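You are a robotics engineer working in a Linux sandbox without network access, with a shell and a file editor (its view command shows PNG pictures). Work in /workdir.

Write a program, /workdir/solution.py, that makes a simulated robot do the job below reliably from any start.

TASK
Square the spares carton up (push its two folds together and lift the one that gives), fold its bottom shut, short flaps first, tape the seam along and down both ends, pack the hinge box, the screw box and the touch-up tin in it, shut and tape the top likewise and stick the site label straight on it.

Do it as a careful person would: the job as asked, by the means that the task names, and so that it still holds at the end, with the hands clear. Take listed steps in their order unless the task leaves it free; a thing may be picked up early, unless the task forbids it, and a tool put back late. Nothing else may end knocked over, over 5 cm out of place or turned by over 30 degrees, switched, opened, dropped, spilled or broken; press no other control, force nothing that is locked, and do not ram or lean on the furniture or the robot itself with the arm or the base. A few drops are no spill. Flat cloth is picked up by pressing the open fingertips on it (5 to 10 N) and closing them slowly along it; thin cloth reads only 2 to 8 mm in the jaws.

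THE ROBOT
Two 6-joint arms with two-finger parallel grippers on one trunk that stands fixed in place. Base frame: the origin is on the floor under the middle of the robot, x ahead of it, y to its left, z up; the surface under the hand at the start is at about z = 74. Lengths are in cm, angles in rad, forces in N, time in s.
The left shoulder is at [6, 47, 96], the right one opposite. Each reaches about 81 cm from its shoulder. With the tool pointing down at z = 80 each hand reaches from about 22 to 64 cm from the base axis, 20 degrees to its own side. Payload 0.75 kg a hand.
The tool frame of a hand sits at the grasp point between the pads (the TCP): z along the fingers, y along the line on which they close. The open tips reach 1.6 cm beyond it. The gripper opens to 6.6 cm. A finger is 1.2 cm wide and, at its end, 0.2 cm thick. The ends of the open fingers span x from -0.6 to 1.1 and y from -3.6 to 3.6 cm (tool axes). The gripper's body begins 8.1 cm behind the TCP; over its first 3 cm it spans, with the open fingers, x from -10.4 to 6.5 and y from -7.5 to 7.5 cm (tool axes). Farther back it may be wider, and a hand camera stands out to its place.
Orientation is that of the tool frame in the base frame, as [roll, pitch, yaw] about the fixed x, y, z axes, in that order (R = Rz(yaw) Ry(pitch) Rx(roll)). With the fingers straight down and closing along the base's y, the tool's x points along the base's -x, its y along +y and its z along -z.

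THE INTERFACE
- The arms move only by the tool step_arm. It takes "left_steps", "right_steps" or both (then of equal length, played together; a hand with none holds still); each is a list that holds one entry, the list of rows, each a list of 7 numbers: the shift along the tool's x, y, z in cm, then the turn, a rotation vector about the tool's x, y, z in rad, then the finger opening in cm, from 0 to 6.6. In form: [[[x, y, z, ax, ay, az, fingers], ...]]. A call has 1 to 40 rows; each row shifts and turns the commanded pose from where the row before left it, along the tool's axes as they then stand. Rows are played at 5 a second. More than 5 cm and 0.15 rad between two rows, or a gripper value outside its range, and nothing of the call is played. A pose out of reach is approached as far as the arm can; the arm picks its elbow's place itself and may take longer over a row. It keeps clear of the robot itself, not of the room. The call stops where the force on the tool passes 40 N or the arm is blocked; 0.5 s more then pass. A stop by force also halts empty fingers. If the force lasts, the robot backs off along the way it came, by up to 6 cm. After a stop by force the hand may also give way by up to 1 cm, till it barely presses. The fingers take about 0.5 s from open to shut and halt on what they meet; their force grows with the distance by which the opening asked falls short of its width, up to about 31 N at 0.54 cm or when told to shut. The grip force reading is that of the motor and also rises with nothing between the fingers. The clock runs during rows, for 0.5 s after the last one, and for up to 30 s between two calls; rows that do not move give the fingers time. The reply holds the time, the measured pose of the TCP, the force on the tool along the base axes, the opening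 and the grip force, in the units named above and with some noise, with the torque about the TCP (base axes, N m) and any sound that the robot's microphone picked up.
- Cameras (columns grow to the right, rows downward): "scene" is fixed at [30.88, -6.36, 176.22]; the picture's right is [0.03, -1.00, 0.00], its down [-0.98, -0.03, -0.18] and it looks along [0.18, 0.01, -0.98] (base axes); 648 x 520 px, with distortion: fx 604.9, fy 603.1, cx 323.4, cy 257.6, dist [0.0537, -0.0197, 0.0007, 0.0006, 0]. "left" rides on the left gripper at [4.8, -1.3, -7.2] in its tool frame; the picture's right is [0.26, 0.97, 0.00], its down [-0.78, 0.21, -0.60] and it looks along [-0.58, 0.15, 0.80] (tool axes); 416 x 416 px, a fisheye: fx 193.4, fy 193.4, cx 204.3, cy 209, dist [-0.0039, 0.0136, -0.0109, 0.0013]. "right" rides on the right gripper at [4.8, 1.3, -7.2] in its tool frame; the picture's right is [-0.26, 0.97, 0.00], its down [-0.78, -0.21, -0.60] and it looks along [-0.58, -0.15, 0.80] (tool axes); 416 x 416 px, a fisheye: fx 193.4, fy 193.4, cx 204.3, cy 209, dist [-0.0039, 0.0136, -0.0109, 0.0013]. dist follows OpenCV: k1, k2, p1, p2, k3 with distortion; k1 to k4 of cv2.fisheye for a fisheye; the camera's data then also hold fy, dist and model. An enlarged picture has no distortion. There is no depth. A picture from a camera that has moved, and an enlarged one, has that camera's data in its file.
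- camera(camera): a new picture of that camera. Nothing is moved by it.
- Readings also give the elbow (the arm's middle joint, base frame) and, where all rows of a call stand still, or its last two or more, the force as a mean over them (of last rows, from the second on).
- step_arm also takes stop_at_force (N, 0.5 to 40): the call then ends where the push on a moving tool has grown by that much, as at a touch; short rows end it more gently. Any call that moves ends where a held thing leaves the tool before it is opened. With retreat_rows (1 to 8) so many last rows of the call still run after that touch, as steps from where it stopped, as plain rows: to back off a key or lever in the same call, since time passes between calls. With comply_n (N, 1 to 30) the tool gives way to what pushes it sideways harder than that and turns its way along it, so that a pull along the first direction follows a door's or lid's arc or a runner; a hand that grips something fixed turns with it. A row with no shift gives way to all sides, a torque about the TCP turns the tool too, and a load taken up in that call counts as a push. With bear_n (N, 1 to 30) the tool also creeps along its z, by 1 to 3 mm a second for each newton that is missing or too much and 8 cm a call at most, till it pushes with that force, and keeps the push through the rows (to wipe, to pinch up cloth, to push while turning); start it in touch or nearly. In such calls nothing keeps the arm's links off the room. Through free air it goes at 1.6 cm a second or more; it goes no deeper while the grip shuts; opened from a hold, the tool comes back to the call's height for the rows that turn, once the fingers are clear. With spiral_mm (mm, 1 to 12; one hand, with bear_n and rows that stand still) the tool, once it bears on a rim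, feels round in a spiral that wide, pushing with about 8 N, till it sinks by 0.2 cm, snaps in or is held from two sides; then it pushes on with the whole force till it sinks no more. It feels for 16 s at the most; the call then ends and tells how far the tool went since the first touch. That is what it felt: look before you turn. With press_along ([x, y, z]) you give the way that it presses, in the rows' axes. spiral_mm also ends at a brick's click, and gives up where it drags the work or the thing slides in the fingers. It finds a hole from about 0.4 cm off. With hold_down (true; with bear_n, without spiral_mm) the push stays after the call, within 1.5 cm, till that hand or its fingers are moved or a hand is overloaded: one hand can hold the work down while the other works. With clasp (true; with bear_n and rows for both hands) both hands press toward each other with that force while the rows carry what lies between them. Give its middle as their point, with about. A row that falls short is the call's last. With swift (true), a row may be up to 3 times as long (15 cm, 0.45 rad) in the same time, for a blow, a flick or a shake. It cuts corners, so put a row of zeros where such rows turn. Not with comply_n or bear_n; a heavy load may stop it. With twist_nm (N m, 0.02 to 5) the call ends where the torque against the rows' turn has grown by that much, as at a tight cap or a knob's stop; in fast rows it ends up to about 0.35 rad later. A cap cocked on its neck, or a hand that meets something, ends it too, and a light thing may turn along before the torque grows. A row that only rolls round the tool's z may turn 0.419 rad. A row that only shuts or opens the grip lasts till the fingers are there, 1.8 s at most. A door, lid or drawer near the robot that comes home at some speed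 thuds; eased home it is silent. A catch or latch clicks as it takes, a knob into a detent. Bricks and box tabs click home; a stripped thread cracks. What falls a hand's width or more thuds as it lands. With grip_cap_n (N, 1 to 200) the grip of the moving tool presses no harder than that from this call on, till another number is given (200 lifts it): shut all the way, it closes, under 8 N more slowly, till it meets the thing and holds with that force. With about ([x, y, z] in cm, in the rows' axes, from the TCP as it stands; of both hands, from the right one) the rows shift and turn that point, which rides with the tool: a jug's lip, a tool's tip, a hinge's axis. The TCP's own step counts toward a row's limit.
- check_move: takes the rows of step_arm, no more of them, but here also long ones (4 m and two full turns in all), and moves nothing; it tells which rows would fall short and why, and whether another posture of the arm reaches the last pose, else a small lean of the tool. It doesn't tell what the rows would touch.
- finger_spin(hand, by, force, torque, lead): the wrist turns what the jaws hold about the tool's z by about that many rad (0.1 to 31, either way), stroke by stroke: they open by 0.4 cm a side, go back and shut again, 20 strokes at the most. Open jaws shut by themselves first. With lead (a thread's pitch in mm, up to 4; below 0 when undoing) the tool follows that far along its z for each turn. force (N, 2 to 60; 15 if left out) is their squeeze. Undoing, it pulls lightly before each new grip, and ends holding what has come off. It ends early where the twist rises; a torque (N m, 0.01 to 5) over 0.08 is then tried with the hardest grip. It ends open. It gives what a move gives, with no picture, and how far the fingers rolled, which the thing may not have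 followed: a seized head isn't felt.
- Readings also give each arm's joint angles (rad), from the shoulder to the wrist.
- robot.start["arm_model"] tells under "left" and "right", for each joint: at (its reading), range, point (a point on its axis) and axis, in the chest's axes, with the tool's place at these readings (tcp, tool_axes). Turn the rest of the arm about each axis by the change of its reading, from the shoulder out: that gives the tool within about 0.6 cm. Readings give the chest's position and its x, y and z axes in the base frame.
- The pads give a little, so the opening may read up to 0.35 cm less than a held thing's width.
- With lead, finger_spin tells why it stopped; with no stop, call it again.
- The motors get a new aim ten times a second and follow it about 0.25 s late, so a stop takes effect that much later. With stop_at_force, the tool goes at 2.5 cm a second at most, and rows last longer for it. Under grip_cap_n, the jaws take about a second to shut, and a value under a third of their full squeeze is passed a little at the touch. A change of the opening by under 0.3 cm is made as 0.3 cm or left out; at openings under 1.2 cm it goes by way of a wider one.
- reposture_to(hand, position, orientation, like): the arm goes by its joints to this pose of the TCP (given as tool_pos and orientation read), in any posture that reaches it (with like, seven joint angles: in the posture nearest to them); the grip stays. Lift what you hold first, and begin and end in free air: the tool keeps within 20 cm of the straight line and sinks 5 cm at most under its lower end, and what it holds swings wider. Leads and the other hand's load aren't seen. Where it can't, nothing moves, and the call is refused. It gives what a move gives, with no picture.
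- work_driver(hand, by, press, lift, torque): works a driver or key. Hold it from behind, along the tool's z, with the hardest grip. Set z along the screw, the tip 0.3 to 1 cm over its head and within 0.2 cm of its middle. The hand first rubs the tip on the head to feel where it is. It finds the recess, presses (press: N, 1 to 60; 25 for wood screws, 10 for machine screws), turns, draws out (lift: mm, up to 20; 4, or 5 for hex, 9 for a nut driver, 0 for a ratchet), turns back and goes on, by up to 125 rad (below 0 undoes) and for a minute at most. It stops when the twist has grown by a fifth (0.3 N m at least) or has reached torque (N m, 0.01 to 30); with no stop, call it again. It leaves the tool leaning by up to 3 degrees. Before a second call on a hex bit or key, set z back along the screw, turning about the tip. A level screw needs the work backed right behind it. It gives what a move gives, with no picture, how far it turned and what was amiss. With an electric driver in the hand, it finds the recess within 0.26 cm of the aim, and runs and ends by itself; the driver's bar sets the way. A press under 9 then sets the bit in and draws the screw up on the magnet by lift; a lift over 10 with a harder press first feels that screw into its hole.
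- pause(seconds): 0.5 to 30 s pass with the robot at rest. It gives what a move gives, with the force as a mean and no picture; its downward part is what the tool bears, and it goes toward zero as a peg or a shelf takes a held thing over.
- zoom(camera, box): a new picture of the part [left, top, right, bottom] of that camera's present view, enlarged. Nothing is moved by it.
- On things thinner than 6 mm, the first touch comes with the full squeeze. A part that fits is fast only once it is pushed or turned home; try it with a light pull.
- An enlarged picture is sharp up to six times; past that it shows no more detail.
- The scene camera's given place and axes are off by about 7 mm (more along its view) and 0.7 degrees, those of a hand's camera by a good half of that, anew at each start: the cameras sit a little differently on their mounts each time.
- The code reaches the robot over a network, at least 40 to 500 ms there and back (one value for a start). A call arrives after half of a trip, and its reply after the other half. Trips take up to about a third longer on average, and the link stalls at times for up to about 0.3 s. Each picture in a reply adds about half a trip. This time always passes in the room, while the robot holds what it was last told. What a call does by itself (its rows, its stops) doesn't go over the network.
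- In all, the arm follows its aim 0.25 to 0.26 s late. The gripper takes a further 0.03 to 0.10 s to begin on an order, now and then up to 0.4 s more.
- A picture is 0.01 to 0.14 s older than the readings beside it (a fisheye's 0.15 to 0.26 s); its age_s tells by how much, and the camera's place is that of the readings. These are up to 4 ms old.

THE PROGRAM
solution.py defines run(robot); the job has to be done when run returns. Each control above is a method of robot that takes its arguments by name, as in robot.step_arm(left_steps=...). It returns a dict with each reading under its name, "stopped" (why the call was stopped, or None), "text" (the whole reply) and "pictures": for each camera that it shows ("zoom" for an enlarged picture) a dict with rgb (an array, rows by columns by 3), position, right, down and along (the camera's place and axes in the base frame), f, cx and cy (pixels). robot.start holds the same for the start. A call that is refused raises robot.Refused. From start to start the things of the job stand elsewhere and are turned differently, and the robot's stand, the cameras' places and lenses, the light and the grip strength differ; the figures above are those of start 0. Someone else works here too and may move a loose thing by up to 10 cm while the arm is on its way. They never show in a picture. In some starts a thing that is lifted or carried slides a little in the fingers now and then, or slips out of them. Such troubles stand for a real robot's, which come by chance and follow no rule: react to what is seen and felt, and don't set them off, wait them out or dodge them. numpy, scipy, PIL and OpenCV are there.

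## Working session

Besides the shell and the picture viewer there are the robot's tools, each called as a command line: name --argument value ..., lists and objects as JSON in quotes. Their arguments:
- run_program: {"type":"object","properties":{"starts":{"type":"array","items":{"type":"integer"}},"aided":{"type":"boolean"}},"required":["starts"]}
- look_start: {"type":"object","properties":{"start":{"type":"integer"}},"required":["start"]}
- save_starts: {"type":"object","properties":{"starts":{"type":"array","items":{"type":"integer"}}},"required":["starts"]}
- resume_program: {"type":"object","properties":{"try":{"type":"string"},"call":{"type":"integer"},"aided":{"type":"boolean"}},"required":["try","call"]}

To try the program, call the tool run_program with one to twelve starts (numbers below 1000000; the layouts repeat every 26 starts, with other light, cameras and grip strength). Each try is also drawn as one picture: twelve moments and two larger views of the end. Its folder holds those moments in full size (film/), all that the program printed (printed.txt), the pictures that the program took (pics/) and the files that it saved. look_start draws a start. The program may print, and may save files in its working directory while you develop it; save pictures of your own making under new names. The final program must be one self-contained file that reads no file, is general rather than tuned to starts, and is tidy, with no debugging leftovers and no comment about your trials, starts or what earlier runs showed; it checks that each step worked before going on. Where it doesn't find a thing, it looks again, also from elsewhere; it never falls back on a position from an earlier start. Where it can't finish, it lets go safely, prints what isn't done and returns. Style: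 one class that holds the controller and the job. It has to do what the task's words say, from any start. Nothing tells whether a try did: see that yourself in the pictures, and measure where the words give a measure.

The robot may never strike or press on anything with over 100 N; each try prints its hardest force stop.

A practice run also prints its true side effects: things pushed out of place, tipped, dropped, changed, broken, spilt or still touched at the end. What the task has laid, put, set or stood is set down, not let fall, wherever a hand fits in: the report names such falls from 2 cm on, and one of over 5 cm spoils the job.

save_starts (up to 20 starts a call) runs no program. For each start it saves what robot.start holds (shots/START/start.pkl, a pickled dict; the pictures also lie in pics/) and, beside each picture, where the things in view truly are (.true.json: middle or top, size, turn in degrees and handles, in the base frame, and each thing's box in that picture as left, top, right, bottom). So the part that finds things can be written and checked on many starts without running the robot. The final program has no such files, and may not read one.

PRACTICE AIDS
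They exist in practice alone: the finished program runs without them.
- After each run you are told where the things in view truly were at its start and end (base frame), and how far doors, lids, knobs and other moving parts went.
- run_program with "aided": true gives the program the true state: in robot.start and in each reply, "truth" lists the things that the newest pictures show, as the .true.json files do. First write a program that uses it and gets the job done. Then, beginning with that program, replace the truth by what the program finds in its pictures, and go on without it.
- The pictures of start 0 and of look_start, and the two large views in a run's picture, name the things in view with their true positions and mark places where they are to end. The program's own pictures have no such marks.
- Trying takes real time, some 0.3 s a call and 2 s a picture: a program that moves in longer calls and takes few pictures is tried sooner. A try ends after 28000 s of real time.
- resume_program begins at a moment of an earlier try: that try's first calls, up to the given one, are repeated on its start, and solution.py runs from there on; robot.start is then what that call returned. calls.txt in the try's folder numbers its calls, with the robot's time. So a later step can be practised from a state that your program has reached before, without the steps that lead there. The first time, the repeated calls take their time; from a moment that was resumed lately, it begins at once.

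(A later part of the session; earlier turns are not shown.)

```bash
cd /workdir; ls; ls src; wc -l src/*.py
```

```text
dev
last.sh
layouts.pkl
mont.py
pics
runs
shots
solution.py
src
start0
10_geom.py
20_shapes.py
25_scripts.py
30_vision.py
40_motion.py
45_planning.py
50_seeing.py
55_finding.py
60_job.py
dev_overlay.py
dry.py
dryall.sh
fake.py
mk.py
pl.py
st.sh
vz.py
x_collect.py
x_crease.py
x_job.py
x_lever.py
x_tape.py
   232 src/10_geom.py
   106 src/20_shapes.py
   395 src/25_scripts.py
   168 src/30_vision.py
   235 src/40_motion.py
   102 src/45_planning.py
   118 src/50_seeing.py
    97 src/55_finding.py
   250 src/60_job.py
   157 src/dev_overlay.py
    33 src/dry.py
    44 src/fake.py
     6 src/mk.py
    34 src/pl.py
    32 src/vz.py
    52 src/x_collect.py
    20 src/x_crease.py
    26 src/x_job.py
    21 src/x_lever.py
    24 src/x_tape.py
  2152 total
```

```bash
cd /workdir/src; cat 10_geom.py 20_shapes.py
```

```text
"""Makes up, packs, tapes and labels the spares carton with two arms.

Lengths are in cm, forces in N; joint angles are in rad, all other angles in degrees.
"""
import itertools
import math
import re

import cv2
import numpy as np
from scipy.optimize import least_squares
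from scipy.spatial.transform import Rotation

# ---------------------------------------------------------------- poses

X, Y, Z = np.eye(3)
TABLE = 74.0


def sin(angle):
    return math.sin(math.radians(angle))


def cos(angle):
    return math.cos(math.radians(angle))


def wrap(angle, period=360):
    return (angle + period / 2) % period - period / 2


def norm(v):
    return np.linalg.norm(v, axis=-1)


def unit(v):
    return np.asarray(v, float) / norm(v)


def Rx(angle):
    c, s = cos(angle), sin(angle)
    return np.array([[1.0, 0, 0], [0, c, -s], [0, s, c]])


def Ry(angle):
    c, s = cos(angle), sin(angle)
    return np.array([[c, 0, s], [0, 1.0, 0], [-s, 0, c]])


def Rz(angle):
    c, s = cos(angle), sin(angle)
    return np.array([[c, -s, 0], [s, c, 0], [0, 0, 1.0]])


def rotvec(R):
    return Rotation.from_matrix(R).as_rotvec()


def rotation(vector):
    return cv2.Rodrigues(np.asarray(vector, float))[0]


def axes(z, x):
    """The rotation with this z axis whose x axis is nearest to x."""
    z = unit(z)
    y = unit(np.cross(z, x))
    return np.column_stack([np.cross(y, z), y, z])


def pose(position=(0, 0, 0), R=np.eye(3)):
    T = np.eye(4)
    T[:3, :3], T[:3, 3] = R, position
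    return T


def offset(error):
    """The small move that a shift and a rotation vector make."""
    return pose(error[:3], rotation(error[3:]))


def placed(spot, z=TABLE):
    """The frame of a spot (x, y, yaw) at a height."""
    return pose([spot[0], spot[1], z], Rz(spot[2]))


def inv(T):
    return pose(-T[:3, :3].T @ T[:3, 3], T[:3, :3].T)


def app(T, points):
    return np.asarray(points, float) @ T[:3, :3].T + T[:3, 3]


def shifted(T, step):
    return pose(T[:3, 3] + step, T[:3, :3])


def back(T, distance):
    return shifted(T, -distance * T[:3, 2])


def blend(A, B, t):
    R = A[:3, :3] @ rotation(rotvec(A[:3, :3].T @ B[:3, :3]) * t)
    return pose(A[:3, 3] + t * (B[:3, 3] - A[:3, 3]), R)


def apart(A, B):
    """Distance and turn (rad) between two poses."""
    turn = math.acos(min(1, max(-1, ((A[:3, :3] * B[:3, :3]).sum() - 1) / 2)))
    return float(norm(B[:3, 3] - A[:3, 3])), turn


def tip_at(point, R, tip=(0, 0, 1.6)):
    """The tool pose that brings a point of the hand, the fingertips by default, to this place."""
    return pose(np.asarray(point, float) - R @ np.array(tip, float), R)


DOWN = axes(-Z, -X)

# ---------------------------------------------------------------- the arms

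HANDS = ('left', 'right')
SIDE = {'left': 1, 'right': -1}
OTHER = {'left': 'right', 'right': 'left'}
UPPER_ARM, FOREARM, HAND, CRANK = 30.59, 30.0, 20.0, 0.1974
LIMITS = np.array([[-3.05, 3.05], [-1.815, 1.2217], [0.035, 3.106], [-3.054, 3.054], [-1.8326, 2.199], [-3.054, 3.054]])
STIFFNESS = np.array([72.0, 320.0, 260.0, 75.0, 100.0, 12.0])  # N m per rad
TRAIL_UP = np.array([3, 8, 7, 5, 5, 6]) / 1000  # how far friction holds each joint back
TRAIL_DOWN = np.array([3, 6, 10, 5, 5, 6]) / 1000
SWEEP = np.array([50, 45, 35, 15, 20, 8.0])  # how far each joint moves the hand, per rad


def shoulder(hand):
    return np.array([6.0, 47.0 * SIDE[hand], 96.0])


def footing(hand, error):
    """What an arm's being set a little off on its stand does to its poses."""
    return pose(shoulder(hand)) @ offset(error[6:12]) @ pose(-shoulder(hand))


def links(hand, q):
    """Tool pose, elbow and wrist at these joint angles."""
    a = np.degrees(q)
    R = Rz(-SIDE[hand] * a[0])
    elbow = shoulder(hand) + R @ Ry(a[1] + math.degrees(CRANK))[:, 2] * UPPER_ARM
    R = R @ Ry(a[1] + a[2])
    wrist = elbow + R[:, 2] * FOREARM
    R = R @ Rz(-SIDE[hand] * a[3]) @ Ry(a[4]) @ Rz(-SIDE[hand] * a[5])
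    return pose(wrist + R[:, 2] * HAND, R), elbow, wrist


def fk(hand, q):
    return links(hand, q)[0]


def ik(hand, T, flipped=False):
    """Joint angles with the wrist bent down or flipped over, and the reach that the arm has to spare."""
    m, s = -SIDE[hand], -1 if flipped else 1
    w = T[:3, 3] - T[:3, 2] * HAND - shoulder(hand)
    spare = UPPER_ARM + FOREARM - math.sqrt(w @ w)
    d = min(max(UPPER_ARM + FOREARM - spare, 1), UPPER_ARM + FOREARM - 1e-6)
    head, lean = math.atan2(w[1], w[0]), math.atan2(math.hypot(w[0], w[1]), w[2])
    upper = lean - math.acos((UPPER_ARM ** 2 + d * d - FOREARM ** 2) / (2 * UPPER_ARM * d)) - CRANK
    fore = lean + math.acos((FOREARM ** 2 + d * d - UPPER_ARM ** 2) / (2 * FOREARM * d))
    W = (Rz(math.degrees(head)) @ Ry(math.degrees(fore))).T @ T[:3, :3]
    return np.array([m * head, upper, fore - upper, m * math.atan2(s * W[1, 2], s * W[0, 2]),
                     s * math.acos(max(-1, min(1, W[2, 2]))), m * math.atan2(s * W[2, 1], -s * W[2, 0])]), spare


def ik_near(hand, T, near):
    q, spare = ik(hand, T, near[4] < 0)
    return near + wrap(q - near, 2 * math.pi), spare


def give(hand, q, force, point):
    """How far the joints yield when this point of the hand exerts this force (both in tool axes)."""
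    if not force.any():
        return np.zeros(6)
    T = fk(hand, q)
    lever = np.array([app(fk(hand, q + d), point) - app(T, point) for d in np.eye(6) * 1e-4]) * 100
    return lever @ (T[:3, :3] @ force) / STIFFNESS


def strength(hand, q, weight):
    """How much farther out the shoulder could still lift the arm with this weight."""
    T, _, wrist = links(hand, q)
    return 67.5 - 2.7 * weight - (0.63, 0.37) @ norm((np.array([wrist, T[:3, 3]]) - shoulder(hand))[:, :2])


def finger_balls(jaw):
    """The fingers as balls (x, y, z, radius) in the tool frame."""
    finger = np.array([(0.2, 0.1, 1.1, 0.6), (0.1, 0.3, 0.2, 0.85), (-0.2, 0.5, -1.0, 1.25), (-0.6, 0.8, -2.7, 1.7), (-1.1, 1.3, -5.4, 2.6)])
    finger[:, 1] += jaw / 2
    return np.vstack([finger, finger * [1, -1, 1, 1]])


def hand_balls(hand, jaw):
    eye = -1.3 * SIDE[hand]
    rail = [(0, y, -9.5, 1.7) for y in (-5.8, -3, 0, 3, 5.8)]
    body = [(-7.5, 0, -12, 3.0), (-4, 0, -12.5, 2.2), (4.8, eye, -8.2, 1.8), (3.2, eye, -10.5, 2.0), (0, 0, -13, 3.7), (0, 0, -17, 3.7)]
    return np.vstack([finger_balls(jaw), rail, body])


def carried(T, balls):
    return np.column_stack([app(T, balls[:, :3]), balls[:, 3]])


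def block(T, size):
    """An obstacle, which is a list of boxes: one of this size about the frame T."""
    return [(inv(T), np.asarray(size, float) / 2)]


def gaps(balls, obstacle):
    d = np.array([np.abs(app(T, balls[:, :3])) - half for T, half in obstacle])
    return (norm(np.maximum(d, 0)) + np.minimum(d.max(axis=2), 0)).min(axis=0) - balls[:, 3]


def gap(balls, obstacle):
    return float(gaps(balls, obstacle).min())


def gap_between(a, b):
    return float((norm(a[:, None, :3] - b[None, :, :3]) - a[:, None, 3] - b[None, :, 3]).min())


STAND = {'table': block(pose([60, 0, 64]), [200, 200, 20]), 'plate': block(pose([0, 0, 74]), [39, 140, 20]),
         'mast': block(pose([-14, 0, 110]), [12, 16, 120])}
FIXED = ('plate', 'label', 'leaflet', 'gun')  # what the work has to keep clear of
NO_LOAD = {'balls': np.zeros((0, 4)), 'point': np.array([0, 0, 1.6]), 'weight': 0.0, 'middle': np.zeros(3)}
REST = np.array([0.2, -0.45, 1.85, 0.0, 1.55, 0.0])

# ---------------------------------------------------------------- the things

GOODS = {'hinge box': (11.5, 5.2, 3.6), 'screw box': (7.2, 4.8, 3.8), 'tin': (5.1, 5.1, 4.0)}
RIM = {'inverted': 92.8, 'upright': 84.4}  # height of the upper long flaps' creases
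LABEL_HEIGHT = 81.5
HANDLE = np.array([-3.45, -1.75, 2.3])  # where the gun is held


def part(colour, middle, size, rounded=False):
    return colour, pose(middle), np.array(size) / 2, rounded


def moved(T, parts):
    return [(colour, T @ frame, half, rounded) for colour, frame, half, rounded in parts]


def wall(rim, i, corner=90):
    """A wall's frame at the rim: x along it, y inward, z up. In the rim's frame, x along the seam, the walls stand at +x, -x, +y, -y."""
    across = cos(corner) * X + sin(corner) * Y
    middle, along = [(12 * X, across), (-12 * X, -across), (8.5 * across, -X), (-8.5 * across, X)][i]
    inward = np.array([-along[1], along[0], 0])
    return rim @ pose(middle - 0.2 * inward, np.column_stack([along, inward, Z]))


def flap(rim, i, angle, corner=90):
    """The frame of a wall's upper flap, z from the crease to the tip; it is shut at 90."""
    return wall(rim, i, corner) @ pose(-0.4 * Z * (i < 2), Rx(-angle))


def tube(corner, upper=(0, 0, 0, 0), lower=0):
    parts = []
    for i in range(4):
        length, crease = (17, 4.7) if i < 2 else (24, 5.1)
        middle = wall(pose(-5.1 * Z), i, corner)
        parts += moved(middle, [part('card', (0, 0, 0), (length, 0.4, 2 * crease))])
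        for end, angle in ((1, upper[i]), (-1, lower)):
            parts += moved(middle @ pose(end * crease * Z, Rx(-end * angle)), [part('card', (0, 0, 4.3 * end), (length - 0.6, 0.4, 8.6))])
    return parts


def hull(rim, top, bottom, corner=90):
    """Points all over the carton's walls between two heights from the rim."""
    sheet = np.array([(a, 0, z) for a in np.linspace(-1, 1, 6) for z in np.linspace(bottom, top, 6)])
    return np.vstack([app(wall(rim, i, corner), sheet * [8.7 if i < 2 else 12.2, 1, 1]) for i in range(4)])


def lying(spot):
    """The bottom's rim as the carton lies on a long wall; the spot is that wall's, yaw along the tube, then the corner angle."""
    return placed(spot) @ pose([-5.1, -8.5 * cos(spot[3]), 0.4 + 8.5 * sin(spot[3])], np.column_stack([Y, -Z, -X]))


def slipped(slip):
    """The gun's frame after it has slid along and across its handle and swung between the pads."""
    return pose(HANDLE + [slip[0], 0, slip[1]], Ry(slip[2])) @ pose(-HANDLE)


def printed(colour, size, band):
    """A box with a coloured band (middle, size) on its white lid."""
    return [part('any', (0, 0, size[2] / 2), size), part('white', (0, 0, size[2]), (*size[:2], 0.02)),
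            part(colour, (*band[0], size[2]), (*band[1], 0.04))]


SHAPES = {
    'flat': [part('face', (0, -17, 1.35), (10.1, 24, 0.02)), part('face', (0, -16.85, 1.35), (27.3, 23.7, 0.02))]
    + moved(pose([0, -5, 1.35], Rx(-2)), [part('face', (0, 8.5, 0), (9.4, 17, 0.02)), part('face', (0, 8.3, 0), (26.55, 16.6, 0.02))]),
    'hinge box': printed('blue', GOODS['hinge box'], ((0, 1.89), (11.45, 1.42))),
    'screw box': printed('red', GOODS['screw box'], ((2.59, 0), (2.03, 4.8))),
    'tin': [part('green', (0, 0, 4), (3.53, 3.53, 0.02), True)],
    'gun': [part('red', (3.65, 0.9, 5.5), (7.56, 7.56, 0.02), True), part('orange', (3.65, 0.9, 5.3), (11, 11, 0.02), True),
            part('red', (-8.7, -1.75, 2.8), (12.9, 2.05, 3.2))],
    'leaflet': [part('paper', (1, 0, 0.3), (2, 42, 0.02)), part('any', (7, 0, 0.3), (10, 50, 0.02))],
    'label': [part('pale', (0, 0, 7.5), (11.5, 7.7, 0.02)), part('dark', (2.6, 0, 3.7), (11.8, 12, 7.4))],
}
BULK = {'gun': [((-8.5, -1.75, 2.4), (13.6, 2.4, 4.8)), ((3.65, 0.9, 2.9), (11, 11, 5.8)), ((11, -3.5, 2.9), (9, 6, 5.8))],
        'leaflet': [((3 + 5 * i, 0, 3.5 + 3.3 * i), (6, 42, 7 + 6.6 * i)) for i in range(4)],
        'label': [((2.6, 0, 0), (11.8, 12, 15)), ((0, 0, 0), (11.5, 7.7, 15))], 'tin': [((0, 0, 2), (4.8, 4.8, 4))]}


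def shape(name, spot):
    """A thing's parts: colour, frame, half sizes and whether it is a disc."""
    if name == 'lying':
        return moved(lying(spot), tube(spot[3]))
    if name == 'slip':
        return moved(slipped(spot), SHAPES['gun'])
    if name in RIM:
        return moved(placed(spot, RIM[name]), tube(spot[3], spot[4:], 90 * (name == 'upright')))
    return moved(placed(spot), SHAPES[name])


def bulk(name, spot):
    """The room that a thing takes up, as an obstacle."""
    frame = placed(spot)
    if name in BULK:
        return [box for middle, size in BULK[name] for box in block(frame @ pose(middle), size)]
    signs = np.array(list(itertools.product((-1, 1), repeat=3)))
    corners = np.vstack([app(inv(frame) @ p[1], signs * p[2]) for p in shape(name, spot)])
    low, high = corners.min(axis=0) * [1, 1, 0], corners.max(axis=0)
    return block(frame @ pose((low + high) / 2), high - low)


CARTON = ('flat', 'lying', 'inverted', 'upright')
SEARCH = {'flat': ((44, -13, 0), 22), 'label': ((57, 14, 0), 22), 'leaflet': ((68, -20, 0), 18), 'gun': ((49, -55, 0), 20),
          **dict.fromkeys(GOODS, ((44, 18, 0), 30))}  # the part of the bench in which each thing is first looked for
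TURNS = {'flat': range(-48, 49, 4), 'label': range(-60, 61, 6), 'leaflet': range(-20, 21, 2), 'gun': range(-54, 61, 6),
         'hinge box': range(0, 360, 10), 'screw box': range(0, 360, 12), 'tin': [0]}
```

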